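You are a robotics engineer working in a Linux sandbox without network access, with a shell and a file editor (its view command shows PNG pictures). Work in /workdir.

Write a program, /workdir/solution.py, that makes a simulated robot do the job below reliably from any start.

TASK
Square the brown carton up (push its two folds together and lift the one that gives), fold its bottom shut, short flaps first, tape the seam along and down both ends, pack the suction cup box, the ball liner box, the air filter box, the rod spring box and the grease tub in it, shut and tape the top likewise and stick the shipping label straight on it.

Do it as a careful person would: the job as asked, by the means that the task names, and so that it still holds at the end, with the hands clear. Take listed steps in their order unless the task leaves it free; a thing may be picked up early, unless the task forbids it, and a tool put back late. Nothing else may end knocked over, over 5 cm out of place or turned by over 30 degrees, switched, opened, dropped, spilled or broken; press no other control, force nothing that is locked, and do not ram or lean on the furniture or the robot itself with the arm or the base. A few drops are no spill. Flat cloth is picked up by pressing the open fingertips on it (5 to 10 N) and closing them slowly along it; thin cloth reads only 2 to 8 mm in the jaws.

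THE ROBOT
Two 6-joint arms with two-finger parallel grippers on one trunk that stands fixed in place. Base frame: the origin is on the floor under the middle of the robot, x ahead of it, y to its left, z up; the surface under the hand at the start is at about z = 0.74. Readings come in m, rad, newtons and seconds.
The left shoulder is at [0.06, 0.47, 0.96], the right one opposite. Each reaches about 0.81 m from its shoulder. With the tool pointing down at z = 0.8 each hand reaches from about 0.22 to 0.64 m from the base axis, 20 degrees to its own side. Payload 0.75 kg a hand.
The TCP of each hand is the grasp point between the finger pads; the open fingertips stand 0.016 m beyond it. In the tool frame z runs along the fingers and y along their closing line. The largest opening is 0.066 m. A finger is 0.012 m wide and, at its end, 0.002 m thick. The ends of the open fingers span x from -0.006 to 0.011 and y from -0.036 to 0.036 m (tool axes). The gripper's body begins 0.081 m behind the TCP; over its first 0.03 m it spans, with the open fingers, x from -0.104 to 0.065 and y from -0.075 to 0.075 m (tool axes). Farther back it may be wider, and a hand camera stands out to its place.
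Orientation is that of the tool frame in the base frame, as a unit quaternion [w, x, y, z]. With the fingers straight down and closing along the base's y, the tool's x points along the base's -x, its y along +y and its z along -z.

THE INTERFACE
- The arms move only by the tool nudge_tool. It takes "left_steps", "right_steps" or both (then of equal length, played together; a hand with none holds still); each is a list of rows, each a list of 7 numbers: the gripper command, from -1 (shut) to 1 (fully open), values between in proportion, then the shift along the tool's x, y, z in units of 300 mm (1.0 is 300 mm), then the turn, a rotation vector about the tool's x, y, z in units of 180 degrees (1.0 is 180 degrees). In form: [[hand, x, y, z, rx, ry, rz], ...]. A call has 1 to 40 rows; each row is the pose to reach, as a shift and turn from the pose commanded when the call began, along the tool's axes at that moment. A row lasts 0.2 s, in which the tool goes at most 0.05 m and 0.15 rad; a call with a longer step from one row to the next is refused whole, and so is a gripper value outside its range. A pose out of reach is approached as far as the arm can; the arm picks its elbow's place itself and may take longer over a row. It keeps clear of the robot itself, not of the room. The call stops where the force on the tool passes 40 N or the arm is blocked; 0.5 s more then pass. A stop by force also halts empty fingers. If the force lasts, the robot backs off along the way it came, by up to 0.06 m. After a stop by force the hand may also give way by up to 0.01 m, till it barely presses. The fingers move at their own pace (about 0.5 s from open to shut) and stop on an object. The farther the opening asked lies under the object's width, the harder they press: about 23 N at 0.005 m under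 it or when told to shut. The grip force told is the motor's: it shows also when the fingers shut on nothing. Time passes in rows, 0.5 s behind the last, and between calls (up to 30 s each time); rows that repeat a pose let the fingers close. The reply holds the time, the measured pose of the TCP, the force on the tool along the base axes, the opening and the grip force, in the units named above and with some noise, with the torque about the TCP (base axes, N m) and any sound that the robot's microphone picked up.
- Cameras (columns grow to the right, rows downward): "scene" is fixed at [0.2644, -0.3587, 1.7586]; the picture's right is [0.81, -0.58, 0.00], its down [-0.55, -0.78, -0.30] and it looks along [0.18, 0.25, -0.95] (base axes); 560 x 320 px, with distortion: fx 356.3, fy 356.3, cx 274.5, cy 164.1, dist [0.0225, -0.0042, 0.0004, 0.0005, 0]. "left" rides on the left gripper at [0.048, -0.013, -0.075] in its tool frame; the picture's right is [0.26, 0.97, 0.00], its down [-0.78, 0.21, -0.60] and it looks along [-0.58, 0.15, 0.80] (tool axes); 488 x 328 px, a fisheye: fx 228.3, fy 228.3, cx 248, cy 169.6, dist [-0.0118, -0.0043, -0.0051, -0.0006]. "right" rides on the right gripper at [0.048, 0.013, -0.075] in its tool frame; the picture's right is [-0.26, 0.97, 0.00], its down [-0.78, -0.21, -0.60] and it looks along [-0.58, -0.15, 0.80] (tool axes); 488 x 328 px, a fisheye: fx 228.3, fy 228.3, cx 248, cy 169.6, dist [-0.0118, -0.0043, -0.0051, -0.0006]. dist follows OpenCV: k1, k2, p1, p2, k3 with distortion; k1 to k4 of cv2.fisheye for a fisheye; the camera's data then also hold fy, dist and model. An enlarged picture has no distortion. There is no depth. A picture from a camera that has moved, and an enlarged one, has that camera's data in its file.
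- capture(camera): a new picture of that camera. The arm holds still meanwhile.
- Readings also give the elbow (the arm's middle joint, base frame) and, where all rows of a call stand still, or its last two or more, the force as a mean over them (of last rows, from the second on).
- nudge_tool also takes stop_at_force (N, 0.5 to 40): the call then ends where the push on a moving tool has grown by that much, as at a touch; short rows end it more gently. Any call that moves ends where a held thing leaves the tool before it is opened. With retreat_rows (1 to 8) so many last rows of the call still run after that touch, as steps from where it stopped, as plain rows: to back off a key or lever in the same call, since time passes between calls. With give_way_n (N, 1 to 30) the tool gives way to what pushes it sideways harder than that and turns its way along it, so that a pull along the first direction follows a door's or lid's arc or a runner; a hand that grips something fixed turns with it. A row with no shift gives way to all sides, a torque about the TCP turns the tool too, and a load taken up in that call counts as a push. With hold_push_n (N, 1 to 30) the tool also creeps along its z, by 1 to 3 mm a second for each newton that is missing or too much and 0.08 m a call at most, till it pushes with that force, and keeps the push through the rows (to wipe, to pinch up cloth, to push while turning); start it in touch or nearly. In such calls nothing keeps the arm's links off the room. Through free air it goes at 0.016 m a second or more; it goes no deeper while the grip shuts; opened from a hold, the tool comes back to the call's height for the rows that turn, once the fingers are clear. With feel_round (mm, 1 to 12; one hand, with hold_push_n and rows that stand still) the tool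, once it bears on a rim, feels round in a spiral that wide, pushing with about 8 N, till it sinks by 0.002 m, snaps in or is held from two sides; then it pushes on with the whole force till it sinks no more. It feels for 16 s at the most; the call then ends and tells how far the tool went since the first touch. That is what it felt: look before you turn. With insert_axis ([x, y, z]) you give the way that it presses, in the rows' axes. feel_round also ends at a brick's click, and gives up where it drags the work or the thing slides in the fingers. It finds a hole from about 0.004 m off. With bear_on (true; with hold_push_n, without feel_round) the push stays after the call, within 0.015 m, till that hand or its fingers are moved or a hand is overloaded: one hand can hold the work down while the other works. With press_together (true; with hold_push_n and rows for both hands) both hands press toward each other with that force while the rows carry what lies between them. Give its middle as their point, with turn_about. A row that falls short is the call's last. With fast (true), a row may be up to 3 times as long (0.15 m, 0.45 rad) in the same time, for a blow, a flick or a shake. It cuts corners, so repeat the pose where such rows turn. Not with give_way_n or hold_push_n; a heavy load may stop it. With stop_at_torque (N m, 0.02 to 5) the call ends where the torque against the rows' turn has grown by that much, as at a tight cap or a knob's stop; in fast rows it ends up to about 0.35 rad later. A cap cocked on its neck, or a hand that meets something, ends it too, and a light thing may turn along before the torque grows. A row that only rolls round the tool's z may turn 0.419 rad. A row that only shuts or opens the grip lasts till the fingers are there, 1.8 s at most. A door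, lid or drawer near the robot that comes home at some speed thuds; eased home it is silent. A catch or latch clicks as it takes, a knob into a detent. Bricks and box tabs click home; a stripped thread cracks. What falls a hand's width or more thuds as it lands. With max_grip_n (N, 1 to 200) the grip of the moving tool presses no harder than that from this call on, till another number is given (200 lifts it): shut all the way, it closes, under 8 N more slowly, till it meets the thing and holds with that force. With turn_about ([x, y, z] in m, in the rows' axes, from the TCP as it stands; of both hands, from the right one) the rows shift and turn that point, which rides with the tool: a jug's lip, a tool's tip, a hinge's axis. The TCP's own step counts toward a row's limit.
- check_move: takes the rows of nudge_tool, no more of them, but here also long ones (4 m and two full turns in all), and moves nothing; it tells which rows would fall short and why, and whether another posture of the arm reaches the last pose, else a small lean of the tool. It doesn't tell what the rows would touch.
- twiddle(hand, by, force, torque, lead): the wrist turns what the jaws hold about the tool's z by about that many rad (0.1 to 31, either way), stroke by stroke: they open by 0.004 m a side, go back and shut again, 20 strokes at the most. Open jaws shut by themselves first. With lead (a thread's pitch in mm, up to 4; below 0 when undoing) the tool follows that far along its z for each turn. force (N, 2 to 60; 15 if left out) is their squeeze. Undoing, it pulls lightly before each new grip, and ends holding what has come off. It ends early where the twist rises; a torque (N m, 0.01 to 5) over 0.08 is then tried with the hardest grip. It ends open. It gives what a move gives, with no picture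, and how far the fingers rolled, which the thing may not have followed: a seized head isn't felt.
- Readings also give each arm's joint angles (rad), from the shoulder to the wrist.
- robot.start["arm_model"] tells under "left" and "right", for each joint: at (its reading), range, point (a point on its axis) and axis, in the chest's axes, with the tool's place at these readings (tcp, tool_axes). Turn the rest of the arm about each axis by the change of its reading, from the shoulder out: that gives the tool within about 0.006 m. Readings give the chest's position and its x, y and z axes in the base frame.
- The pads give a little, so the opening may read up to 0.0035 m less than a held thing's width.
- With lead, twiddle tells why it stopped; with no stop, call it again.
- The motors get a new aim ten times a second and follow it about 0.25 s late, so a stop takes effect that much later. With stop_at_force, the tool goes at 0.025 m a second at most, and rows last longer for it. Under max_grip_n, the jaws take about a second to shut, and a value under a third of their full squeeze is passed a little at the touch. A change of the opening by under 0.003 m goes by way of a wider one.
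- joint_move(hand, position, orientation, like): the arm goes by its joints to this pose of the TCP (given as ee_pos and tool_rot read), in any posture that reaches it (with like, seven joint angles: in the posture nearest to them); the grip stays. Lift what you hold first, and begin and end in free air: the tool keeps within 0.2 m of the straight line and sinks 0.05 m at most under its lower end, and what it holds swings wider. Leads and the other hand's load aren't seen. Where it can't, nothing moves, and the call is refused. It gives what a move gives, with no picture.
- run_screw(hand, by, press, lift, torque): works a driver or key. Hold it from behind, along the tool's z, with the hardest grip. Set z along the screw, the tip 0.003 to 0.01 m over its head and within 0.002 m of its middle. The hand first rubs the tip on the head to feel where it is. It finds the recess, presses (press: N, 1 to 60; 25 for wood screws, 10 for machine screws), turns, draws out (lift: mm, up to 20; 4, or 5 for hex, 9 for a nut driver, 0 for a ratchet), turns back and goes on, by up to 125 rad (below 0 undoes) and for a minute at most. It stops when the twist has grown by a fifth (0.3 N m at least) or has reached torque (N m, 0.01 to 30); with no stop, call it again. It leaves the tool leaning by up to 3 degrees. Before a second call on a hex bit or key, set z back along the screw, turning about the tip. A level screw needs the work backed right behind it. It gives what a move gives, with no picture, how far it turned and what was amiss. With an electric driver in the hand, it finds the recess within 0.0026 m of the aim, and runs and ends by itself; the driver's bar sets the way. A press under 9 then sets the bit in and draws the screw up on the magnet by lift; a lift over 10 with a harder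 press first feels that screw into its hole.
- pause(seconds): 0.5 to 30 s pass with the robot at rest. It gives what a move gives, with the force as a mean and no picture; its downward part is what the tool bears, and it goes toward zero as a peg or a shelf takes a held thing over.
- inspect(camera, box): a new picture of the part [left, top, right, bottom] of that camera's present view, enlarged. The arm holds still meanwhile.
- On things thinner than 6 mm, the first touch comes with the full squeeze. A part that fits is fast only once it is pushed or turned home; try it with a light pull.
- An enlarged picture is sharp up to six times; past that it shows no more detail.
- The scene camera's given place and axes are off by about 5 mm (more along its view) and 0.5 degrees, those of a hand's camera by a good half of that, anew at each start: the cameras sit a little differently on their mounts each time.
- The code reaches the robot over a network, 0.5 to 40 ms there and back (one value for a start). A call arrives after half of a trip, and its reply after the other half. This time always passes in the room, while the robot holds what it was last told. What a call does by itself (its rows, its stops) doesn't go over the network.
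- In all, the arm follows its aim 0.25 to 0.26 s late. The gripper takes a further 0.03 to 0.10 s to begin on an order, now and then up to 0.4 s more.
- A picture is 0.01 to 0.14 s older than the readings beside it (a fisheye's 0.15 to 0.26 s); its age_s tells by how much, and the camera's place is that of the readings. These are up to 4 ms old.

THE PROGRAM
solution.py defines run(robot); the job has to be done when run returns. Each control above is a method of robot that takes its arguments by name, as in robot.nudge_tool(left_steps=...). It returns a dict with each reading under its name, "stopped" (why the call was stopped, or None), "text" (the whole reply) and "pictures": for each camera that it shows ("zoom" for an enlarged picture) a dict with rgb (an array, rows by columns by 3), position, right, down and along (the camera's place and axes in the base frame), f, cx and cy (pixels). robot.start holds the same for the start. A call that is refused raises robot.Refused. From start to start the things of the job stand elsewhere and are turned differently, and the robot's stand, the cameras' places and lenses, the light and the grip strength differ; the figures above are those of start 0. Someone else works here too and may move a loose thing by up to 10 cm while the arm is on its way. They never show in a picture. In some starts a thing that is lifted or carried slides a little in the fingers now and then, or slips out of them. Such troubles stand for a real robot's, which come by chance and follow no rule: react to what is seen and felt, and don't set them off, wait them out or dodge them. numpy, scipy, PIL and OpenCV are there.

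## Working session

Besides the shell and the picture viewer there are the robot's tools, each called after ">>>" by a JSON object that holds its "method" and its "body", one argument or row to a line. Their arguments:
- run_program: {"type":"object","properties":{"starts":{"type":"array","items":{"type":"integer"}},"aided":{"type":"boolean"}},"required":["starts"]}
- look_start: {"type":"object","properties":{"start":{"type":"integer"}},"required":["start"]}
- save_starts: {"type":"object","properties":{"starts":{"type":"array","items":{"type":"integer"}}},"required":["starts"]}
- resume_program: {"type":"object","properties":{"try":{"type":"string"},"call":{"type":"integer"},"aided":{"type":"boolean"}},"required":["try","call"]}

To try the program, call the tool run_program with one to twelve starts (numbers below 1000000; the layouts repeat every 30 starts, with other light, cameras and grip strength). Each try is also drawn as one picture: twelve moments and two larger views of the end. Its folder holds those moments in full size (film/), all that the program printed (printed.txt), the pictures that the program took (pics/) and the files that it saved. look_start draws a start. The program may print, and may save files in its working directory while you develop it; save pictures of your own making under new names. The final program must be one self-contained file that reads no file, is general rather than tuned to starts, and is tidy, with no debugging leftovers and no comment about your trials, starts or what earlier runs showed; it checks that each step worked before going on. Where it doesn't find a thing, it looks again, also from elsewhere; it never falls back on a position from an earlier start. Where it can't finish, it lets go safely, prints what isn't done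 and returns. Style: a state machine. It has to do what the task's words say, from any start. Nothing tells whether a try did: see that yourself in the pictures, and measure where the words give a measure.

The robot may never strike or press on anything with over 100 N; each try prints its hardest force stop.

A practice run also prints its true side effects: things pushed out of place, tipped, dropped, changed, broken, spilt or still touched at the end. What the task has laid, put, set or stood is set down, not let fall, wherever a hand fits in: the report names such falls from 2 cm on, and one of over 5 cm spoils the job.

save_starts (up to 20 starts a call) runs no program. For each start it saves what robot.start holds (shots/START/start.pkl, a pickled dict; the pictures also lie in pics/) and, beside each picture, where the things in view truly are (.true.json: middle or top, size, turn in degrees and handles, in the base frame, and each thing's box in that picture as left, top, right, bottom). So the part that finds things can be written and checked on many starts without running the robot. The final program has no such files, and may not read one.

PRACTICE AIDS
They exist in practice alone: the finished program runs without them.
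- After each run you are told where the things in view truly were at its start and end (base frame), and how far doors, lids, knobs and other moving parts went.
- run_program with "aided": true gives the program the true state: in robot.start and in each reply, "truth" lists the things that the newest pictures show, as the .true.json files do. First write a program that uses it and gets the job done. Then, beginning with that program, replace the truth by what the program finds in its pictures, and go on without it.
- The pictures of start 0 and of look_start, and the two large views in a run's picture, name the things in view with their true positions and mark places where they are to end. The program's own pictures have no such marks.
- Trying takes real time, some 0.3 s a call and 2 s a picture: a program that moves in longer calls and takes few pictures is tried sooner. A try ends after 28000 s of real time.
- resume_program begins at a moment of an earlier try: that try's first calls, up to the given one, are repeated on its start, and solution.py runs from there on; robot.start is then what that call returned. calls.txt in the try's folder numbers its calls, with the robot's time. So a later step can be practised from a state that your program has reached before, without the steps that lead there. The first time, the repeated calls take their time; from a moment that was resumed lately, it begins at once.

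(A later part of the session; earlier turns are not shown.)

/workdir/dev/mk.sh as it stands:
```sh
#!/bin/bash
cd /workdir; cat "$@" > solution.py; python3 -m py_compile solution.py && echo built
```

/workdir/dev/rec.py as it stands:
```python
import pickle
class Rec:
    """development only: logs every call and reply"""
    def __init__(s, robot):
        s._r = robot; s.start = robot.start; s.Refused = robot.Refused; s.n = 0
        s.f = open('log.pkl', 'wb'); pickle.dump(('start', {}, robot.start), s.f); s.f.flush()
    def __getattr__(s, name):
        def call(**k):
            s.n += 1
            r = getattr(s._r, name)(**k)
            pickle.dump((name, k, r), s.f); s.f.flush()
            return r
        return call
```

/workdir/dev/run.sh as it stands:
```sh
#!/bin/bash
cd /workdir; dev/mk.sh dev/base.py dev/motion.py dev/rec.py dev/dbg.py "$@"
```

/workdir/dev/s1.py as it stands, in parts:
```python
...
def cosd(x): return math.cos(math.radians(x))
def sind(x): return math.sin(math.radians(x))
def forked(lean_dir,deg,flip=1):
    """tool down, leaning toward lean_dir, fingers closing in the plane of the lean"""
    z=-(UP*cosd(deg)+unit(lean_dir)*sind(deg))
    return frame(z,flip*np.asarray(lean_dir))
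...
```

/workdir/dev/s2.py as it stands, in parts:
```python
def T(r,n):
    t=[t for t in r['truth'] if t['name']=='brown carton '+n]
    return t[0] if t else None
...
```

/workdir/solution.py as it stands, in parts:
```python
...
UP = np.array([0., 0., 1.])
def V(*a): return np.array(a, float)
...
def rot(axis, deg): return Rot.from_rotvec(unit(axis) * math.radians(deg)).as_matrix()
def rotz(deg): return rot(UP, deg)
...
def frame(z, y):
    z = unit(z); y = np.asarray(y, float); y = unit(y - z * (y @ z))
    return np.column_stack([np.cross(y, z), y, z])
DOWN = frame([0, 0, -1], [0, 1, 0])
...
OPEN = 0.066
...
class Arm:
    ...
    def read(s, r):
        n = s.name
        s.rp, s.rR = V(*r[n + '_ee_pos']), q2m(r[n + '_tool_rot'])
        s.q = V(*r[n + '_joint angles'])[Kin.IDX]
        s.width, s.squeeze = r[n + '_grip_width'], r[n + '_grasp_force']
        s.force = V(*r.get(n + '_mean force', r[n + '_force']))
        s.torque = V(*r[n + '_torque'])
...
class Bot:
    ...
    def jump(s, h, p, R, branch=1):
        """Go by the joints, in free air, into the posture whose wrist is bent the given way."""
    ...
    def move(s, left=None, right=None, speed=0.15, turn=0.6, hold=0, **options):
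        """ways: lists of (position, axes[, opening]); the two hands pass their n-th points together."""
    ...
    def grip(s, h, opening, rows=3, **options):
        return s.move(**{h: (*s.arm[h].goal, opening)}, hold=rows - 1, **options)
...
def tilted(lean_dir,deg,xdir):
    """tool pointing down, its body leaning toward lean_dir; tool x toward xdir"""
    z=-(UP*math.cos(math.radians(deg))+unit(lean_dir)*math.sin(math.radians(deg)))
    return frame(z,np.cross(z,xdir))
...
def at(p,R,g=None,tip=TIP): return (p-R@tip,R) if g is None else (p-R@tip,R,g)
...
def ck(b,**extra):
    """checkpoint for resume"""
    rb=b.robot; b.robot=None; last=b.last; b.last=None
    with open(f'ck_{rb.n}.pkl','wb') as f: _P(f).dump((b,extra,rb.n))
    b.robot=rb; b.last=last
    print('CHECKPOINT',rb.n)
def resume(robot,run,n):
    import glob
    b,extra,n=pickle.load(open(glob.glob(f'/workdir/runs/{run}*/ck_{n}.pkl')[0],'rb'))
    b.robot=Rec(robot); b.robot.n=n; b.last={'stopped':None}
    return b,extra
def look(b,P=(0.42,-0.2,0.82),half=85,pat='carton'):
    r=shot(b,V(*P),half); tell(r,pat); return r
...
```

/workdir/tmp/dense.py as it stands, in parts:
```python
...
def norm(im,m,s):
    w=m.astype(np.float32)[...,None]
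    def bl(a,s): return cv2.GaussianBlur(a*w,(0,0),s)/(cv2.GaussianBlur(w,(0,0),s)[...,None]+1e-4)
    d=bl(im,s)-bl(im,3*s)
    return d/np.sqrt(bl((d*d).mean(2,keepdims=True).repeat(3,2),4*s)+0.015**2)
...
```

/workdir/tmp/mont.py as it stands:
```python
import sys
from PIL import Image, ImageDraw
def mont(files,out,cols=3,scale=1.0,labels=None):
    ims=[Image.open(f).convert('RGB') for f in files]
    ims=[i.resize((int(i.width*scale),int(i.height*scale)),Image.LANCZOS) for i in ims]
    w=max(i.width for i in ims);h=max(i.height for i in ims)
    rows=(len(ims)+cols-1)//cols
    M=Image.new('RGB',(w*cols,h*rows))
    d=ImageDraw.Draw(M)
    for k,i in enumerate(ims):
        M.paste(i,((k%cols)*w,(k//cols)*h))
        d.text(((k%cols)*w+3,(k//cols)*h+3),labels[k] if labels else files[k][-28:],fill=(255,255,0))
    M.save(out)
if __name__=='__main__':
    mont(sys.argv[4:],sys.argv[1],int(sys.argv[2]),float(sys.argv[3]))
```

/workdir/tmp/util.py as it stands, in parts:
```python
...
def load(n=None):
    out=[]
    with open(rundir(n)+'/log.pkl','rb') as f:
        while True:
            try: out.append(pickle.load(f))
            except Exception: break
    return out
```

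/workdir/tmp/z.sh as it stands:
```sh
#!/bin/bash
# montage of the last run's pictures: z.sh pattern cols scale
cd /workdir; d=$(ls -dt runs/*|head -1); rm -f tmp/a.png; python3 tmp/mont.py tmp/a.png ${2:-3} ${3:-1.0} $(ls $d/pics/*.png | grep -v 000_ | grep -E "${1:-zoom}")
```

>>> {"method": "run_program", "body": {
  "starts": [9],
  "aided": true
}}

```text
start 9: the program crashed; ended at 17 s after 22 calls; force stops 0; side effects: kit gun is still touched; picture: runs/033_start9/film.png
truly, at the start (base frame, m): suction cup box middle [0.324, 0.103, 0.76], turned -176.0 degrees; brown carton inside top [0.365, -0.095, 0.823], turned -90.0 degrees; ball liner box middle [0.295, 0.19, 0.755], turned -90.0 degrees; air filter box middle [0.44, 0.096, 0.76], turned 127.0 degrees; rod spring box middle [0.471, 0.218, 0.754], turned 67.0 degrees; grease tub middle [0.386, 0.185, 0.759], turned -86.0 degrees; shipping label middle [0.59, 0.14, 0.815], turned -90.0 degrees; brown carton front bottom flap middle [0.319, -0.095, 0.742], turned to 0.0 degrees (shut 90.0, open 0.0); brown carton left bottom flap middle [0.323, -0.06, 0.748], turned to 0.0 degrees (shut 90.0, open 0.0); brown carton back bottom flap middle [0.319, -0.255, 0.751], turned to 0.0 degrees (shut 90.0, open 0.0); brown carton left wall middle [0.41, -0.06, 0.748], turned to 2.0 degrees (shut 90.0, open 0.0); brown carton back wall middle [0.41, -0.255, 0.751], turned to 178.0 degrees (shut 90.0, open 0.0); brown carton left top flap middle [0.497, -0.06, 0.748], turned to 0.0 degrees (shut 90.0, open 0.0); brown carton front top flap middle [0.501, -0.095, 0.742], turned to 0.0 degrees (shut 90.0, open 0.0); brown carton back top flap middle [0.501, -0.255, 0.751], turned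 to 0.0 degrees (shut 90.0, open 0.0); folded teal t-shirt middle [0.386, 0.41, 0.791], turned -90.0 degrees
truly, at the end (base frame, m): suction cup box middle [0.324, 0.103, 0.76], turned -176.0 degrees; brown carton inside top [0.365, -0.095, 0.823], turned -90.0 degrees; ball liner box middle [0.295, 0.19, 0.755], turned -90.0 degrees; air filter box middle [0.44, 0.096, 0.76], turned 127.0 degrees; rod spring box middle [0.471, 0.218, 0.754], turned 67.0 degrees; grease tub middle [0.386, 0.185, 0.759], turned -86.0 degrees; shipping label middle [0.59, 0.14, 0.815], turned -90.0 degrees; red tape gun middle [0.582, -0.461, 0.899], turned 10.0 degrees; brown carton back top flap middle [0.501, -0.255, 0.751], turned to 0.0 degrees (shut 90.0, open 0.0); brown carton left bottom flap middle [0.323, -0.06, 0.748], turned to 0.0 degrees (shut 90.0, open 0.0); brown carton back wall middle [0.41, -0.255, 0.751], turned to 178.0 degrees (shut 90.0, open 0.0); brown carton front bottom flap middle [0.319, -0.095, 0.742], turned to 0.0 degrees (shut 90.0, open 0.0); brown carton left wall middle [0.41, -0.06, 0.748], turned to 2.0 degrees (shut 90.0, open 0.0); brown carton back bottom flap middle [0.319, -0.255, 0.751], turned to 0.0 degrees (shut 90.0, open 0.0); brown carton left top flap middle [0.497, -0.06, 0.748], turned to 0.0 degrees (shut 90.0, open 0.0); carton leaflet middle [0.789, -0.195, 0.873], turned -90.0 degrees
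truly, parts that move: brown carton front bottom flap turns from 90 (shut) to 0 (open) degrees: 0 at the start, 0 to 0 on the way, 0 at the end; brown carton left bottom flap turns from 90 (shut) to 0 (open) degrees: 0 at the start, 0 to 0 on the way, 0 at the end; brown carton back bottom flap turns from 90 (shut) to 0 (open) degrees: 0 at the start, 0 to 0 on the way, 0 at the end; brown carton left wall turns from 90 (shut) to 0 (open) degrees: 2 at the start, 2 to 2 on the way, 2 at the end; brown carton back wall turns from 90 (shut) to 0 (open) degrees: 178 at the start, 178 to 178 on the way, 178 at the end; brown carton left top flap turns from 90 (shut) to 0 (open) degrees: 0 at the start, 0 to 0 on the way, 0 at the end; brown carton front top flap turns from 90 (shut) to 0 (open) degrees: 0 at the start, 0 to 0 on the way, 0 at the end; brown carton back top flap turns from 90 (shut) to 0 (open) degrees: 0 at the start, 0 to 0 on the way, 0 at the end
[array([-0.1628,  0.3239,  2.2944,  0.1626,  0.3628,  2.6568]), array([-0.1628,  0.3239,  2.2944, -2.9789, -0.3628, -0.4848])]
#6 at r p [ 0.39  -0.513  0.767] err [-1.8  0.3 -2.1] [0.2 0.3 0. ] F [-1.  2.  2.] w 0.05 
#7 grip r p [ 0.39  -0.513  0.766] err [-1.9 -0.5 -2.5] [ 0.1  0.4 -0.2] F [-1.  0.  2.] w 0.0218 
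27.7
   gun [([0.434, -0.486, 0.769], 10.0, 0, [0.74, 0.798])] in tool [ 0.048 -0.02   0.006] q [-0.16  0.32  2.31  0.15  0.34  2.68]
#11 arc30 r p [ 0.428 -0.508  0.86 ] err [-2.6 -1.4 -4.7] [-0.   0.8 -0.2] F [-5. -0. -4.] w 0.0218 
   gun [([0.472, -0.481, 0.839], 10.0, 30, [0.736, 0.941])] in tool [ 0.048 -0.019  0.02 ] q [-0.09  0.24  1.96 -0.01  0.93  2.89]
#15 arc50 r p [ 0.479 -0.498  0.905] err [-2.3 -0.8 -6.5] [-0.   1.1 -0.2] F [-7. -0. -5.] w 0.0218 
   gun [([0.518, -0.472, 0.873], 10.0, 45, [0.744, 1.002])] in tool [ 0.043 -0.019  0.031] q [-0.06  0.31  1.68 -0.01  1.15  2.92]
#19 arc70 r p [ 0.543 -0.488  0.931] err [-1.6 -1.6 -6.8] [-0.1  0.8 -0.1] F [-8. -0. -6.] w 0.0217 
   gun [([0.582, -0.461, 0.899], 10.0, 46, [0.768, 1.03])] in tool [ 0.044 -0.02   0.032] q [-0.03  0.48  1.31 -0.01  1.34  2.95]
Traceback (most recent call last):
  File "solution.py", line 396, in run
    b.move(right=(p2+V(-0.08,0.03,0.1),R2),speed=0.08,hold=1); say(b,'up','right'); gun(b)
    ~~~~~~^^^^^^^^^^^^^^^^^^^^^^^^^^^^^^^^^^^^^^^^^^^^^^^^^^^
  File "solution.py", line 203, in move
    a.stick = kept; raise Trouble(f'{h} hand cannot reach {p}, {q2}')
                    ^^^^^^^^^^^^^^^^^^^^^^^^^^^^^^^^^^^^^^^^^^^^^^^^^
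<run_path>.Trouble: right hand cannot reach [ 0.4644 -0.4561  1.038 ], None
```

```bash
cd /workdir && tmp/z.sh "zoom|right|left" 3 0.9; ls runs/033_start9/pics
```

```text
000_left.json
000_left.png
000_right.json
000_right.png
000_scene.json
000_scene.png
010_zoom.json
010_zoom.png
011_right.json
011_right.png
012_left.json
012_left.png
014_zoom.json
014_zoom.png
015_right.json
015_right.png
016_left.json
016_left.png
018_zoom.json
018_zoom.png
019_right.json
019_right.png
020_left.json
020_left.png
023_zoom.json
023_zoom.png
024_right.json
024_right.png
025_left.json
025_left.png
```

View /workdir/tmp/a.png

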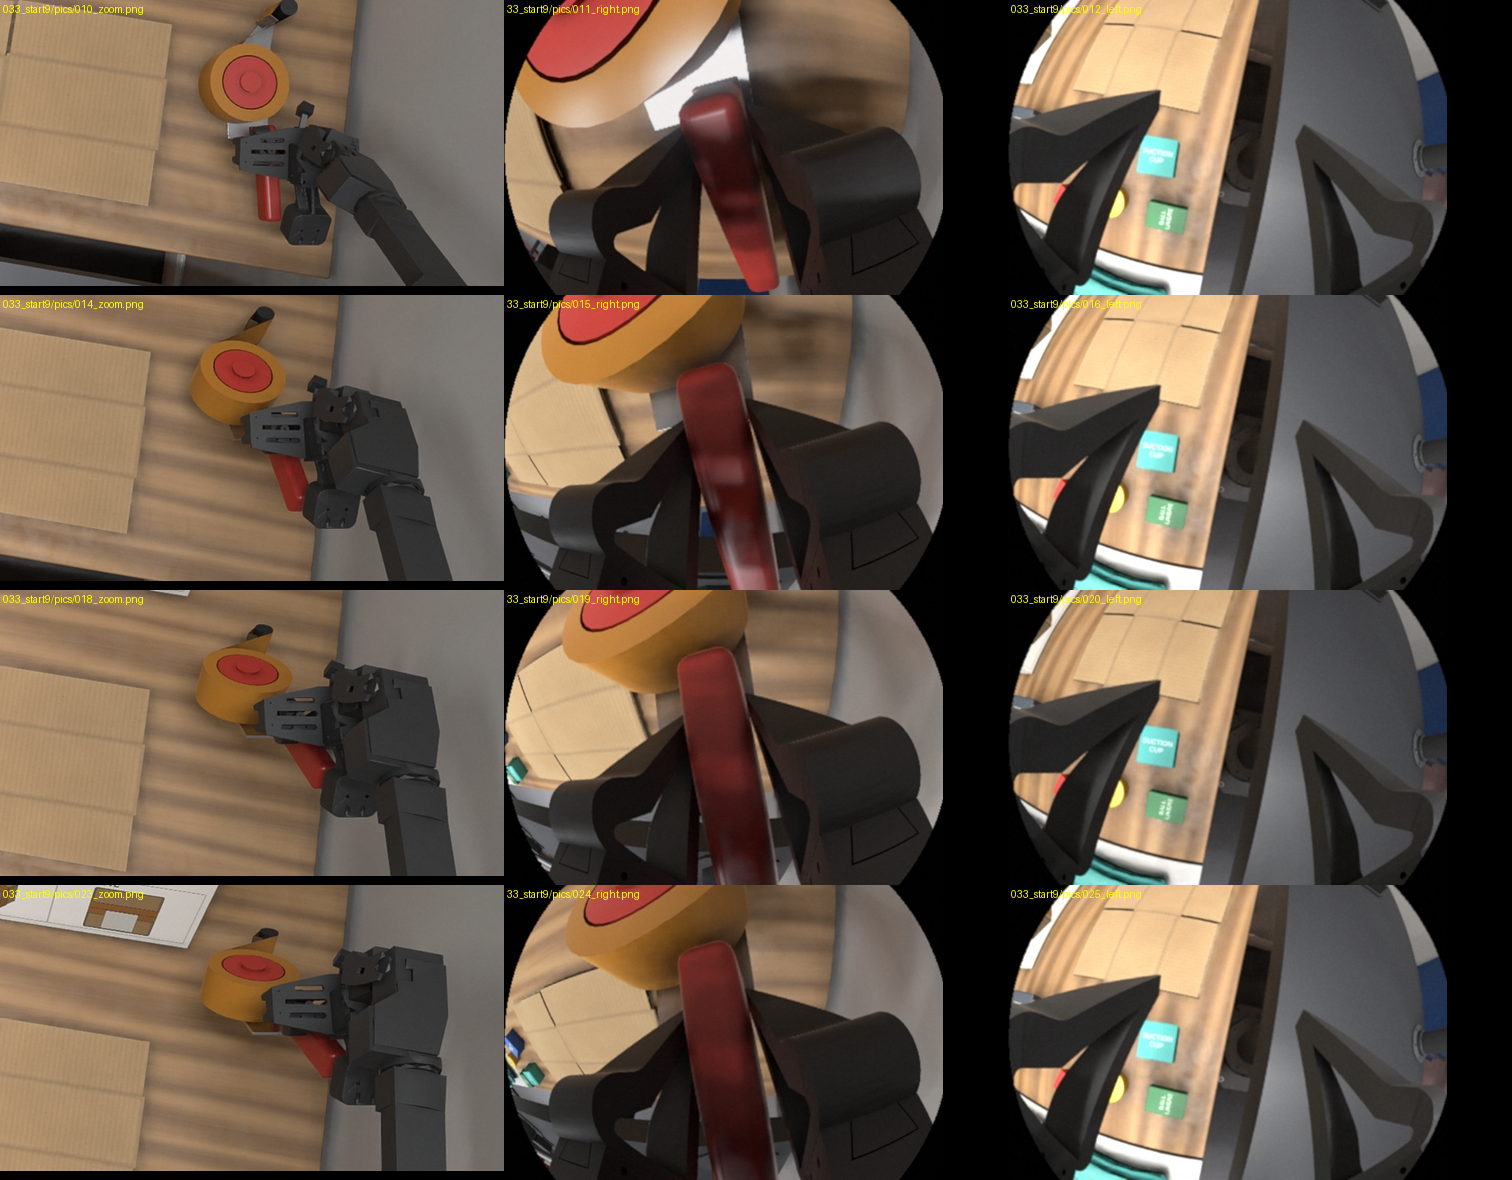

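```bash
cd /workdir
cat > dev/s3.py <<'E'
GRIP_IN_GUN=V(-0.195,0.033,-0.0095)
DROOP=45
def gun_axes(travel,gamma):
    """gun upright, handle leaning by gamma toward the way it travels"""
    u=-travel*sind(gamma)-UP*cosd(gamma); v=-travel*cosd(gamma)+UP*sind(gamma)
    return np.column_stack([u,v,np.cross(u,v)])
def gun_pose(P,G):
    """tool pose that puts the roller's middle at P with the gun's axes G"""
    return P+G@GRIP_IN_GUN, G@frame(V(sind(DROOP),0,-cosd(DROOP)),V(0,-1,0))
def carton_now(b):
    r=look(b,P=(0.40,-0.10,0.9),half=70)
    t=T(r,'inside'); return V(*t['top'][:2],0),t['yaw']
def yaw_carton(b,c0,t0,c1,t1,ztop=1.004):
    """pinch the right-hand long flap and drag"""
    def pose(c,t,z,g):
        m=np.cross(t,UP)
        return (c-m*0.081+UP*z,tilted(-m,0,t),g)
    b.move(left=(V(0.3,0.25,1.05),DOWN))
    p,R,g=pose(c0,t0,ztop+0.05,0.05); b.jump('right',p,R)
    b.move(right=[pose(c0,t0,ztop+0.04,0.05),pose(c0,t0,ztop-0.02,0.05)],speed=0.08); b.grip('right',0,4); say(b,'pinch','right')
    ang=math.degrees(math.atan2(np.cross(t0,t1)[2],t0@t1))
    b.move(right=[pose(c0+(c1-c0)*f,rotz(ang*f)@t0,ztop-0.018,0) for f in np.linspace(0,1,7)],speed=0.08,hold=1); say(b,'turned','right')
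    b.grip('right',0.04,3); b.move(right=pose(c1,t1,ztop+0.05,0.04))
ZT=0.926
def straddle(c,t,roll=0,ang=90,out=0.0,zt=ZT):
    m=np.cross(t,UP); d=t*cosd(40)+m*sind(40)
    R=rot(t,roll)@tilted(d,35,d)
    k=R[:,1]; s=np.sign(k@m)
    hinge=c+m*0.079+UP*(zt-0.003)+t*0.054
    along=UP*cosd(ang)-m*sind(ang); normal=m*cosd(ang)+UP*sind(ang)
    return at(hinge+along*0.054+normal*(0.004+out),R,OPEN,V(0.004,s*0.033,0.016))
def long_flaps(b,c,t,zt=ZT):
    m=np.cross(t,UP)
    def right(ang,out=0.0):
        hinge=c-m*0.079+UP*(zt-0.003)+t*0.025
        along=UP*cosd(ang)+m*sind(ang); normal=-m*cosd(ang)+UP*sind(ang)
        return at(hinge+along*0.052+normal*(0.004+out),forked(-m,42,-1),0.0)
    p,R,g=straddle(c,t,-30,0,0.02); b.jump('left',p+UP*0.07,R)
    p,R,g=right(0,0.02); b.jump('right',p+UP*0.06,R)
    b.move(left=straddle(c,t,-30,0,0.015),right=right(0,0.015),speed=0.08); say(b,'outside')
    for angs in ((0,15,30,45),(60,75,90,98)):
        b.move(left=[straddle(c,t,-30,x) for x in angs],right=[right(min(98,x*1.08)) for x in angs],speed=0.04,hold=1); say(b,f'{angs[-1]}'); look(b,P=(0.40,-0.10,0.9),half=70,pat='bottom')
    b.move(left=[straddle(c,t,r,90,-0.012) for r in (-20,-10,0)],speed=0.04,turn=0.3,hold=1); say(b,'straddle')
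    p,R,g=right(90); b.move(right=[(p+UP*0.03-m*0.02,R),(p+UP*0.08-m*0.12,R)]); say(b,'held'); b.robot.capture(camera='left')
    return carton_now(b)
E
cat > dev/e9.py <<'E'
def run(robot):
    b,x=resume(robot,'032',46)
    t0=rotz(-3)@V(0,1,0); t=rotz(-30)@V(-1,0,0)
    yaw_carton(b,V(0.415,-0.094,0),t0,V(0.40,-0.10,0),t)
    c,yaw=carton_now(b); print(c,yaw); ck(b,c=c,t=t)
    c,yaw=long_flaps(b,c,t); print(c,yaw)
    ck(b,c=c,t=t,yaw=yaw)
E
cat > tmp/dry.py <<'E'
"""kinematic dry run: python3 tmp/dry.py  (uses solution.py, a perfect fake robot)"""
import sys,pickle,os,builtins
os.makedirs('/workdir/tmp/dry_start9',exist_ok=True); os.chdir('/workdir/tmp/dry_start9')
G={'__name__':'<run_path>'}; exec(compile(open('/workdir/solution.py').read(),'solution.py','exec'),G)
import numpy as np
st=pickle.load(open('/workdir/shots/9/start.pkl','rb'))
class Fake:
    start=st; Refused=Exception
    def __getattr__(s,n): return lambda **k: dict(stopped=None,truth=[],pictures=st['pictures'],text='')
def take(s,r):
    s.last=r; return r
G['Bot'].take=take
G['Arm'].pose=property(lambda s:s.goal)
def say(b,tag,*hs):
    a,c=b.arm['left'],b.arm['right']
    hl,hr=G['hull'](*a.goal),G['hull'](*c.goal)
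    print(tag,'L',np.round(a.qd,2),'R',np.round(c.qd,2),'zmin',np.round([hl[:,2].min(),hr[:,2].min()],3),'gap',round(np.linalg.norm(hl[:,None]-hr[None],axis=-1).min(),3))
G['say']=say; G['look']=lambda b,*a,**k: dict(truth=[]); G['ck']=lambda *a,**k:None; G['gun']=lambda *a,**k:None
G['Bot'].settle=lambda *a:None
G['carton_now']=lambda b:(np.array([0.40,-0.10,0]),150)
G['run'](Fake())
E
dev/run.sh dev/s1.py dev/s2.py dev/s3.py dev/e9.py; python3 tmp/dry.py
```

```text
built
pinch L [ 0.74 -0.11  1.73  0.    1.52  0.74] R [0.95 0.39 1.28 0.   1.47 2.57] zmin [1.034 0.968] gap 0.207
turned L [ 0.74 -0.11  1.73  0.    1.52  0.74] R [0.79 0.24 1.51 0.   1.4  1.31] zmin [1.034 0.97 ] gap 0.28
[ 0.4 -0.1  0. ] 150
outside L [ 1.1   0.49  1.2  -0.36  1.13 -0.14] R [ 0.7  -0.22  2.24  0.52  0.47  0.84] zmin [0.951 0.951] gap 0.064
45 L [ 1.19  0.63  1.01 -0.38  1.21 -0.07] R [ 0.76 -0.03  2.09  0.49  0.41  0.91] zmin [0.938 0.936] gap 0.012
98 L [ 1.22  0.71  1.03 -0.4   1.13 -0.01] R [0.78 0.09 2.1  0.65 0.3  0.74] zmin [0.893 0.896] gap 0.017
straddle L [ 1.06  0.5   1.41  0.15  0.63 -0.26] R [0.78 0.09 2.1  0.65 0.3  0.74] zmin [0.915 0.896] gap 0.032
held L [ 1.06  0.5   1.41  0.15  0.63 -0.26] R [ 0.63 -0.42  2.3   0.48  0.63  0.85] zmin [0.915 0.983] gap 0.099
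[ 0.4 -0.1  0. ] 150
```

```bash
cd /workdir && sed -i 's/straddle(c,t,-30/straddle(c,t,30/g; s/for r in (-20,-10,0)/for r in (20,10,0)/' dev/s3.py && dev/run.sh dev/s1.py dev/s2.py dev/s3.py dev/e9.py; python3 tmp/dry.py
```

```text
built
pinch L [ 0.74 -0.11  1.73  0.    1.52  0.74] R [0.95 0.39 1.28 0.   1.47 2.57] zmin [1.034 0.968] gap 0.207
turned L [ 0.74 -0.11  1.73  0.    1.52  0.74] R [0.79 0.24 1.51 0.   1.4  1.31] zmin [1.034 0.97 ] gap 0.28
[ 0.4 -0.1  0. ] 150
outside L [ 0.74  0.31  1.68  1.2   0.72 -1.13] R [ 0.7  -0.22  2.24  0.52  0.47  0.84] zmin [0.976 0.951] gap 0.144
45 L [ 0.86  0.37  1.63  1.21  0.62 -1.08] R [ 0.76 -0.03  2.09  0.49  0.41  0.91] zmin [0.963 0.936] gap 0.071
98 L [ 0.9   0.46  1.65  1.38  0.55 -1.26] R [0.78 0.09 2.1  0.65 0.3  0.74] zmin [0.918 0.896] gap 0.046
straddle L [ 1.06  0.5   1.41  0.15  0.63 -0.26] R [0.78 0.09 2.1  0.65 0.3  0.74] zmin [0.915 0.896] gap 0.032
held L [ 1.06  0.5   1.41  0.15  0.63 -0.26] R [ 0.63 -0.42  2.3   0.48  0.63  0.85] zmin [0.915 0.983] gap 0.099
[ 0.4 -0.1  0. ] 150
```

>>> {"method": "resume_program", "body": {
  "try": "032_start9",
  "call": 46,
  "aided": true
}}

```text
start 9: the program ran to its end; ended at 96 s after 21 calls; force stops 0; side effects: kit carton back bottom is still touched; picture: runs/034_start9/film.png
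truly, at the start (base frame, m): suction cup box middle [0.324, 0.103, 0.76], turned -176.0 degrees; brown carton inside top [0.365, -0.095, 0.823], turned -90.0 degrees; ball liner box middle [0.295, 0.19, 0.755], turned -90.0 degrees; air filter box middle [0.44, 0.096, 0.76], turned 127.0 degrees; rod spring box middle [0.471, 0.218, 0.754], turned 67.0 degrees; grease tub middle [0.386, 0.185, 0.759], turned -86.0 degrees; shipping label middle [0.59, 0.14, 0.815], turned -90.0 degrees; brown carton front bottom flap middle [0.319, -0.095, 0.742], turned to 0.0 degrees (shut 90.0, open 0.0); brown carton left bottom flap middle [0.323, -0.06, 0.748], turned to 0.0 degrees (shut 90.0, open 0.0); brown carton back bottom flap middle [0.319, -0.255, 0.751], turned to 0.0 degrees (shut 90.0, open 0.0); brown carton left wall middle [0.41, -0.06, 0.748], turned to 2.0 degrees (shut 90.0, open 0.0); brown carton back wall middle [0.41, -0.255, 0.751], turned to 178.0 degrees (shut 90.0, open 0.0); brown carton left top flap middle [0.497, -0.06, 0.748], turned to 0.0 degrees (shut 90.0, open 0.0); brown carton front top flap middle [0.501, -0.095, 0.742], turned to 0.0 degrees (shut 90.0, open 0.0); brown carton back top flap middle [0.501, -0.255, 0.751], turned to 0.0 degrees (shut 90.0, open 0.0); folded teal t-shirt middle [0.386, 0.41, 0.791], turned -90.0 degrees
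truly, at the end (base frame, m): brown carton middle [0.395, -0.15, 0.871], turned -36.0 degrees; suction cup box middle [0.324, 0.103, 0.76], turned -176.0 degrees; brown carton inside top [0.443, -0.083, 0.916], turned -36.0 degrees; ball liner box middle [0.295, 0.19, 0.755], turned -90.0 degrees; air filter box middle [0.44, 0.096, 0.76], turned 127.0 degrees; rod spring box middle [0.471, 0.218, 0.754], turned 67.0 degrees; grease tub middle [0.386, 0.185, 0.759], turned -86.0 degrees; shipping label middle [0.59, 0.14, 0.815], turned -90.0 degrees; brown carton back bottom flap middle [0.492, -0.019, 0.963], turned to 1.6 degrees (shut 90.0, open 0.0); brown carton left bottom flap middle [0.379, -0.038, 0.933], turned to 68.2 degrees (shut 90.0, open 0.0); brown carton back wall middle [0.493, -0.018, 0.871], turned to 91.2 degrees (shut 90.0, open 0.0); brown carton left wall middle [0.349, -0.016, 0.871], turned to 88.8 degrees (shut 90.0, open 0.0); brown carton front bottom flap middle [0.396, -0.149, 0.963], turned to 1.4 degrees (shut 90.0, open 0.0); brown carton right bottom flap middle [0.509, -0.129, 0.933], turned to 69.1 degrees (shut 90.0, open 0.0); brown carton back top flap middle [0.493, -0.019, 0.78], turned to 0.5 degrees (shut 90.0, open 0.0); brown carton left top flap middle [0.349, -0.016, 0.784], turned to -0.0 degrees (shut 90.0, open 0.0)
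truly, parts that move: brown carton front bottom flap turns from 90 (shut) to 0 (open) degrees: 0 at the start, -0.1 to 7 on the way, 1.4 at the end; brown carton left bottom flap turns from 90 (shut) to 0 (open) degrees: 0 at the start, 0 to 127.2 on the way, 68.2 at the end; brown carton back bottom flap turns from 90 (shut) to 0 (open) degrees: 0 at the start, 0 to 7 on the way, 1.6 at the end; brown carton left wall turns from 90 (shut) to 0 (open) degrees: 2 at the start, 2 to 92.8 on the way, 88.8 at the end; brown carton back wall turns from 90 (shut) to 0 (open) degrees: 178 at the start, 87.2 to 178 on the way, 91.2 at the end; brown carton left top flap turns from 90 (shut) to 0 (open) degrees: 0 at the start, 0 to 0 on the way, -0 at the end; brown carton front top flap turns from 90 (shut) to 0 (open) degrees: 0 at the start, -9.3 to 1.6 on the way, 0.6 at the end; brown carton back top flap turns from 90 (shut) to 0 (open) degrees: 0 at the start, 0 to 0.5 on the way, 0.5 at the end
#51 pinch r p [ 0.334 -0.089  0.986] err [0.3 0.4 2.1] [ 0.4 -0.2 -0. ] F [-0.  0.  1.] w 0.0024 
#52 turned r p [ 0.359 -0.169  0.986] err [-0.2  1.6  0.2] [ 0.1 -0.2 -0.1] F [4. 6. 2.] w 0.0024 
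    c [0.36, -0.169, 0.871] y-31.0 t90; c back bottom flap 1; c back wall 92; c front bottom flap -0; c front top flap 1; c left bottom flap 68; c left wall 88; c right bottom flap 69; c right wall 88
[ 0.402 -0.099  0.   ] -31.0
CHECKPOINT 55
#59 outside l p [0.377 0.017 1.002] err [0.4 0.5 0.5] [ 0.1 -0.  -0. ] F [1. 0. 2.] w 0.066 
#59 outside r p [ 0.329 -0.182  0.987] err [ 0.   0.3 -0.4] [-0.3 -0.3 -0.2] F [1. 1. 2.] w 0.0 
#60 45 l p [0.403 0.002 0.994] err [53.6 33.2  5.6] [ 0.  -1.9  6.3] F [ 3. 20.  6.] w 0.066 
#60 45 r p [ 0.362 -0.144  0.981] err [ 5.3 -9.2  9.2] [ 0.3 -0.6 -1.1] F [-16. -22.  14.] w 0.0 
    c back bottom flap 7; c front bottom flap 7; c left bottom flap 68; c right bottom flap 69
#62 98 l p [0.421 0.009 0.987] err [0.4 0.5 0.2] [-0.1  0.  -0. ] F [-1.  3. -1.] w 0.066 stopped in row 4 (left hand): the arm was blocked; the commanded pose is now the measured one
#62 98 r p [ 0.369 -0.138  0.971] err [-0.1 -0.2  0.3] [-0.  0. -0.] F [ 1. -1. -1.] w 0.0 stopped in row 4 (left hand): the arm was blocked; the commanded pose is now the measured one
    c back bottom flap 4; c front bottom flap 4; c left bottom flap 68; c right bottom flap 69
#64 straddle l p [ 0.424 -0.     0.977] err [-0.   0.4 -0.2] [-0.1  0.2  0.1] F [ 2. -2. -0.] w 0.066 stopped in row 15 (left hand): the arm was blocked; the commanded pose is now the measured one
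#64 straddle r p [ 0.371 -0.143  0.97 ] err [ 1.3 -5.3 -0.5] [-0.7  0.3 -0.2] F [-2. -3.  0.] w 0.0 stopped in row 15 (left hand): the arm was blocked; the commanded pose is now the measured one
#65 held l p [ 0.424 -0.001  0.976] err [-0.6 -0.2 -0.3] [-0.1  0.1  0.1] F [ 2. -1. -1.] w 0.066 
#65 held r p [ 0.309 -0.226  1.03 ] err [ 3.8 -1.2 10.6] [ 0.9 -1.  -0.1] F [2. 2. 2.] w 0.0 
    c [0.395, -0.15, 0.871] y-36.0 t90; c back bottom flap 2; c back top flap 0; c back wall 91; c front bottom flap 1; c left bottom flap 68; c left top flap -0; c left wall 89; c right bottom flap 69
[ 0.443 -0.083  0.   ] -36.0
CHECKPOINT 67
```

```bash
cd /workdir && tmp/z.sh "zoom|right|left" 3 0.9
```

```text
(no output)
```

View /workdir/tmp/a.png

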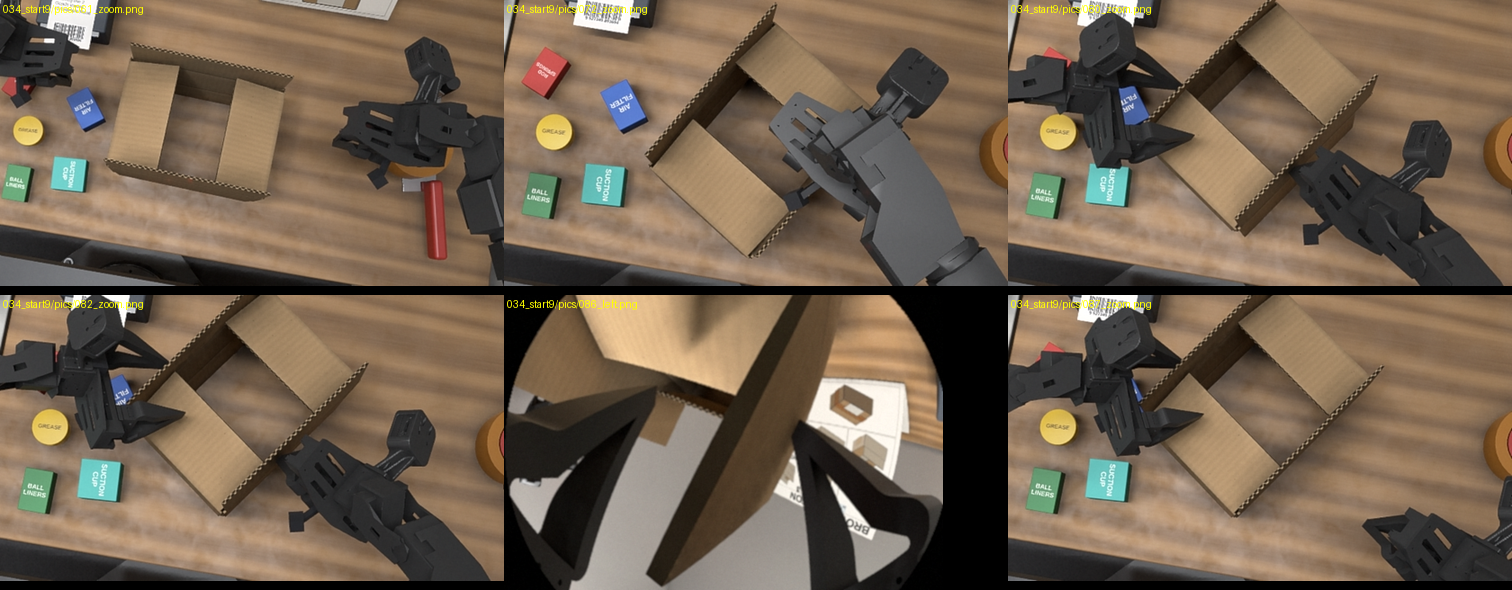

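```bash
cd /workdir
python3 - <<'E'
s=open('/workdir/dev/s3.py').read()
s=s[:s.index('ZT=0.926')]
s+='''
HL,HW,CARD=0.1165,0.0812,0.004
def flap_point(c,out,half,zc,ang,r,gap=0.0):
    """point on the outer face of the flap whose wall lies toward out"""
    along=UP*cosd(ang)-out*sind(ang); normal=out*cosd(ang)+UP*sind(ang)
    return c+out*half+UP*zc+along*r+normal*(CARD/2+0.002+gap)
def finger(R,side,g=OPEN):
    """tool-frame tip of the finger that lies toward side"""
    return V(0.004,np.sign(R[:,1]@side)*(g/2+0.001),0.016)
def straddle(c,t,zc,along=0.07,press=0.0,lean=35):
    m=np.cross(t,UP); d=t*cosd(40)+m*sind(40)
    return at(c+t*along+UP*(zc+CARD/2-press),tilted(d,lean,d),OPEN)
def long_flaps(b,c,t,zc=0.922):
    m=np.cross(t,UP)
    def lk(): look(b,P=(0.40,-0.10,0.9),half=70,pat='carton')
    Rw=rot(t,-20)@forked(-t,28,1); 
    if Rw[:,0]@m>0: Rw=Rw@rotz(180)
    def wedge(h): return at(c+t*0.058+m*0.008+UP*(zc-0.002+h),Rw,OPEN,finger(Rw,t))
    Rl=tilted(m,45,m)
    def left(ang,gap=0.0): return at(flap_point(c+t*0.05,m,HW,zc,ang,np.interp(ang,[45,90],[0.066,0.056]),gap),Rl,0.0)
    p,R,g=wedge(0.13); b.jump('right',p,R)
    p,R,g=left(0,0.025); b.jump('left',p+UP*0.04,R)
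    b.move(right=wedge(0.04),left=left(0,0.015),speed=0.08)
    b.move(right=wedge(-0.010),speed=0.04,hold=1); say(b,'wedge'); lk()
    b.move(left=[left(x) for x in (0,15,30,45,55)],speed=0.04,hold=1); say(b,'left55'); lk()
    p,R,g=wedge(-0.01); b.move(right=[(p-R[:,2]*0.03-m*0.005,R),(p+UP*0.14-m*0.03,R)],speed=0.06); lk()
    b.move(left=[left(x) for x in (70,80)]+[left(90,-0.016)],speed=0.04,hold=1); say(b,'left90'); lk()
    def right(ang,gap=0.0):
        R=forked(-m,np.interp(ang,[0,60,90],[25,20,0]),-1)
        if R[:,0]@t<0: R=R@rotz(180)
        return at(flap_point(c-t*0.05,-m,HW,zc,ang,np.interp(ang,[30,90],[0.06,0.05]),gap),R,OPEN,finger(R,-m))
    p,R,g=right(0,0.02); b.move(right=[(p+UP*0.05,R),(p,R)],speed=0.1)
    b.move(right=[right(x) for x in (0,15,30,45,60,75)]+[right(90,-0.010)],speed=0.04,hold=1); say(b,'right90'); lk()
    p,R,g=left(90); b.move(left=[(p+UP*0.04+t*0.02+m*0.02,R),straddle(c,t,zc,press=-0.03)],speed=0.08)
    b.move(left=straddle(c,t,zc,press=0.018),speed=0.03,hold=1); say(b,'straddle'); lk()
    p,R,g=right(90); b.move(right=[(p+UP*0.03,R),(p+UP*0.08-m*0.12,R)]); say(b,'held'); b.robot.capture(camera='left')
    return carton_now(b)
'''
open('/workdir/dev/s3.py','w').write(s)
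E
cat > dev/e9.py <<'E'
def run(robot):
    b,x=resume(robot,'034',55)
    c,t=x['c'],rotz(-31)@V(-1,0,0)
    c,yaw=long_flaps(b,c,t); print(c,yaw)
    ck(b,c=c,t=t,yaw=yaw)
E
dev/run.sh dev/s1.py dev/s2.py dev/s3.py dev/e9.py; python3 tmp/dry.py
```

```text
built
wedge L [ 0.66  0.7   0.89  0.78  1.47 -1.51] R [ 0.66  0.53  1.44  0.65  1.14 -0.73] zmin [0.988 0.879] gap 0.04
left55 L [ 0.78  0.77  0.85  0.78  1.36 -1.44] R [ 0.66  0.53  1.44  0.65  1.14 -0.73] zmin [0.962 0.879] gap 0.022
left90 L [ 0.79  0.81  0.95  0.8   1.26 -1.53] R [ 0.63  0.32  1.28  0.59  1.45 -0.53] zmin [0.91  1.019] gap 0.05
right90 L [ 0.79  0.81  0.95  0.8   1.26 -1.53] R [0.73 0.62 1.07 0.   1.45 1.27] zmin [0.91  0.916] gap 0.016
straddle L [ 1.05  0.53  1.4   0.19  0.62 -0.31] R [0.73 0.62 1.07 0.   1.45 1.27] zmin [0.906 0.916] gap 0.051
held L [ 1.05  0.53  1.4   0.19  0.62 -0.31] R [0.64 0.17 1.48 0.   1.49 1.18] zmin [0.906 1.006] gap 0.076
[ 0.4 -0.1  0. ] 150
```

```bash
cd /workdir && sed -i 's/flap_point(c-t\*0.05,-m/flap_point(c-t*0.065,-m/' dev/s3.py && dev/run.sh dev/s1.py dev/s2.py dev/s3.py dev/e9.py
```

```text
built
```

>>> {"method": "resume_program", "body": {
  "try": "034_start9",
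  "call": 55,
  "aided": true
}}

```text
start 9: the program ran to its end; ended at 115 s after 22 calls; force stops 0; side effects: none; picture: runs/035_start9/film.png
truly, at the start (base frame, m): suction cup box middle [0.324, 0.103, 0.76], turned -176.0 degrees; brown carton inside top [0.365, -0.095, 0.823], turned -90.0 degrees; ball liner box middle [0.295, 0.19, 0.755], turned -90.0 degrees; air filter box middle [0.44, 0.096, 0.76], turned 127.0 degrees; rod spring box middle [0.471, 0.218, 0.754], turned 67.0 degrees; grease tub middle [0.386, 0.185, 0.759], turned -86.0 degrees; shipping label middle [0.59, 0.14, 0.815], turned -90.0 degrees; brown carton front bottom flap middle [0.319, -0.095, 0.742], turned to 0.0 degrees (shut 90.0, open 0.0); brown carton left bottom flap middle [0.323, -0.06, 0.748], turned to 0.0 degrees (shut 90.0, open 0.0); brown carton back bottom flap middle [0.319, -0.255, 0.751], turned to 0.0 degrees (shut 90.0, open 0.0); brown carton left wall middle [0.41, -0.06, 0.748], turned to 2.0 degrees (shut 90.0, open 0.0); brown carton back wall middle [0.41, -0.255, 0.751], turned to 178.0 degrees (shut 90.0, open 0.0); brown carton left top flap middle [0.497, -0.06, 0.748], turned to 0.0 degrees (shut 90.0, open 0.0); brown carton front top flap middle [0.501, -0.095, 0.742], turned to 0.0 degrees (shut 90.0, open 0.0); brown carton back top flap middle [0.501, -0.255, 0.751], turned to 0.0 degrees (shut 90.0, open 0.0); folded teal t-shirt middle [0.386, 0.41, 0.791], turned -90.0 degrees
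truly, at the end (base frame, m): brown carton middle [0.41, -0.258, 0.871], turned 2.0 degrees; suction cup box middle [0.324, 0.103, 0.76], turned -176.0 degrees; brown carton inside top [0.407, -0.176, 0.916], turned 2.0 degrees; ball liner box middle [0.295, 0.19, 0.755], turned -90.0 degrees; air filter box middle [0.44, 0.096, 0.76], turned 127.0 degrees; rod spring box middle [0.471, 0.218, 0.754], turned 67.0 degrees; grease tub middle [0.386, 0.185, 0.759], turned -86.0 degrees; shipping label middle [0.59, 0.14, 0.815], turned -90.0 degrees; brown carton front bottom flap middle [0.41, -0.259, 0.963], turned to -1.2 degrees (shut 90.0, open 0.0); brown carton back bottom flap middle [0.411, -0.094, 0.963], turned to -0.5 degrees (shut 90.0, open 0.0); brown carton back wall middle [0.411, -0.094, 0.871], turned to 92.7 degrees (shut 90.0, open 0.0); brown carton left bottom flap middle [0.332, -0.181, 0.934], turned to 67.9 degrees (shut 90.0, open 0.0); brown carton right bottom flap middle [0.489, -0.171, 0.933], turned to 69.1 degrees (shut 90.0, open 0.0); brown carton left wall middle [0.294, -0.181, 0.871], turned to 87.3 degrees (shut 90.0, open 0.0); brown carton back top flap middle [0.411, -0.094, 0.78], turned to 0.3 degrees (shut 90.0, open 0.0); brown carton left top flap middle [0.294, -0.181, 0.784], turned to -0.0 degrees (shut 90.0, open 0.0)
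truly, parts that move: brown carton front bottom flap turns from 90 (shut) to 0 (open) degrees: 0 at the start, -1.2 to 0.8 on the way, -1.2 at the end; brown carton left bottom flap turns from 90 (shut) to 0 (open) degrees: 0 at the start, 0 to 98.9 on the way, 67.9 at the end; brown carton back bottom flap turns from 90 (shut) to 0 (open) degrees: 0 at the start, -4.7 to 7 on the way, -0.5 at the end; brown carton left wall turns from 90 (shut) to 0 (open) degrees: 2 at the start, 2 to 89.9 on the way, 87.3 at the end; brown carton back wall turns from 90 (shut) to 0 (open) degrees: 178 at the start, 90.1 to 178 on the way, 92.7 at the end; brown carton left top flap turns from 90 (shut) to 0 (open) degrees: 0 at the start, 0 to 0 on the way, -0 at the end; brown carton front top flap turns from 90 (shut) to 0 (open) degrees: 0 at the start, 0 to 1.6 on the way, 1 at the end; brown carton back top flap turns from 90 (shut) to 0 (open) degrees: 0 at the start, -1.5 to 0.3 on the way, 0.3 at the end
1.5  5.9] [ 0.7 -0.3  0.1] F [1. 1. 5.] w 0.066 
    c [0.366, -0.172, 0.871] y-30.0 t90; c back bottom flap 1; c back top flap 0; c back wall 92; c front bottom flap -0; c left bottom flap 96; c left wall 88; c right bottom flap 95; c right wall 88
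#63 left55 l p [ 0.393 -0.031  0.983] err [12.9  8.2  7.2] [-0.4 -0.7  1.7] F [2. 3. 5.] w 0.0 
#63 left55 r p [ 0.391 -0.078  0.914] err [-0.1  0.2  4.2] [ 0.5 -0.4  0. ] F [-1. -1.  4.] w 0.0659 
    c [0.361, -0.203, 0.871] y-26.0 t90; c back bottom flap 7; c back top flap -2; c back wall 92; c front bottom flap -0; c left bottom flap 99; c left wall 88; c right bottom flap 93; c right wall 88
    c [0.367, -0.22, 0.871] y-23.0 t90; c back bottom flap 1; c back top flap -2; c back wall 92; c front bottom flap -0; c left bottom flap 68; c left wall 88; c right bottom flap 79; c right wall 88
#67 left90 l p [ 0.376 -0.044  0.926] err [-0.1  0.6  2. ] [-0.1 -0.1  0.2] F [-0. -0.  2.] w 0.0 
#67 left90 r p [ 0.376 -0.104  1.048] err [ 1.  -0.4 -1.5] [-0.2  0.2 -0.1] F [ 1.  0. -4.] w 0.066 
    c [0.365, -0.226, 0.871] y-22.0 t90; c back bottom flap 1; c back top flap -1; c back wall 92; c front bottom flap -0; c left bottom flap 68; c left top flap -0; c left wall 88; c right bottom flap 76
#70 right90 l p [ 0.377 -0.043  0.924] err [ 0.3  1.  -0.5] [ 0.1 -0.   0.3] F [-2.  2.  1.] w 0.0 
#70 right90 r p [ 0.466 -0.136  0.936] err [ 3.8 -3.6  4.2] [ 0.4 -0.4 -0.4] F [-7. -7.  0.] w 0.0656 
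    c [0.393, -0.226, 0.873] y-12.0 t91; c back bottom flap -5; c back top flap 0; c back wall 92; c front bottom flap 0; c left bottom flap 68; c left wall 88; c right bottom flap 90; c right wall 88
#73 straddle l p [ 0.34  -0.057  0.923] err [-0.3 -0.   1.9] [-0.2 -0.3 -0.1] F [1. 0. 3.] w 0.066 
#73 straddle r p [ 0.466 -0.135  0.935] err [ 3.8 -3.   3.4] [ 0.3 -0.6 -0.4] F [-4. -5. -1.] w 0.066 
    c [0.418, -0.237, 0.871] y4.0 t90; c back bottom flap -0; c back top flap 0; c back wall 92; c front bottom flap 0; c left bottom flap 68; c left wall 88; c right bottom flap 90; c right wall 88
#75 held l p [ 0.34  -0.058  0.922] err [-0.5 -0.3  1.1] [-0.1 -0.2 -0.1] F [ 1. -0.  2.] w 0.066 
#75 held r p [ 0.402 -0.233  1.022] err [ 1.4  1.8 -0.1] [-0.  -0.4 -0. ] F [6. 4. 2.] w 0.066 
    c [0.41, -0.258, 0.871] y2.0 t90; c back bottom flap -0; c back top flap 0; c back wall 93; c front bottom flap -1; c left bottom flap 68; c left top flap -0; c left wall 87; c right bottom flap 69
[ 0.407 -0.176  0.   ] 2.0
CHECKPOINT 77
```

```bash
cd /workdir && sed -i 's/| grep -v 000_ /| grep -v 000_ | tail -${4:-12} /' tmp/z.sh; tmp/z.sh "zoom|right|left" 3 0.9 8
```

```text
(no output)
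```

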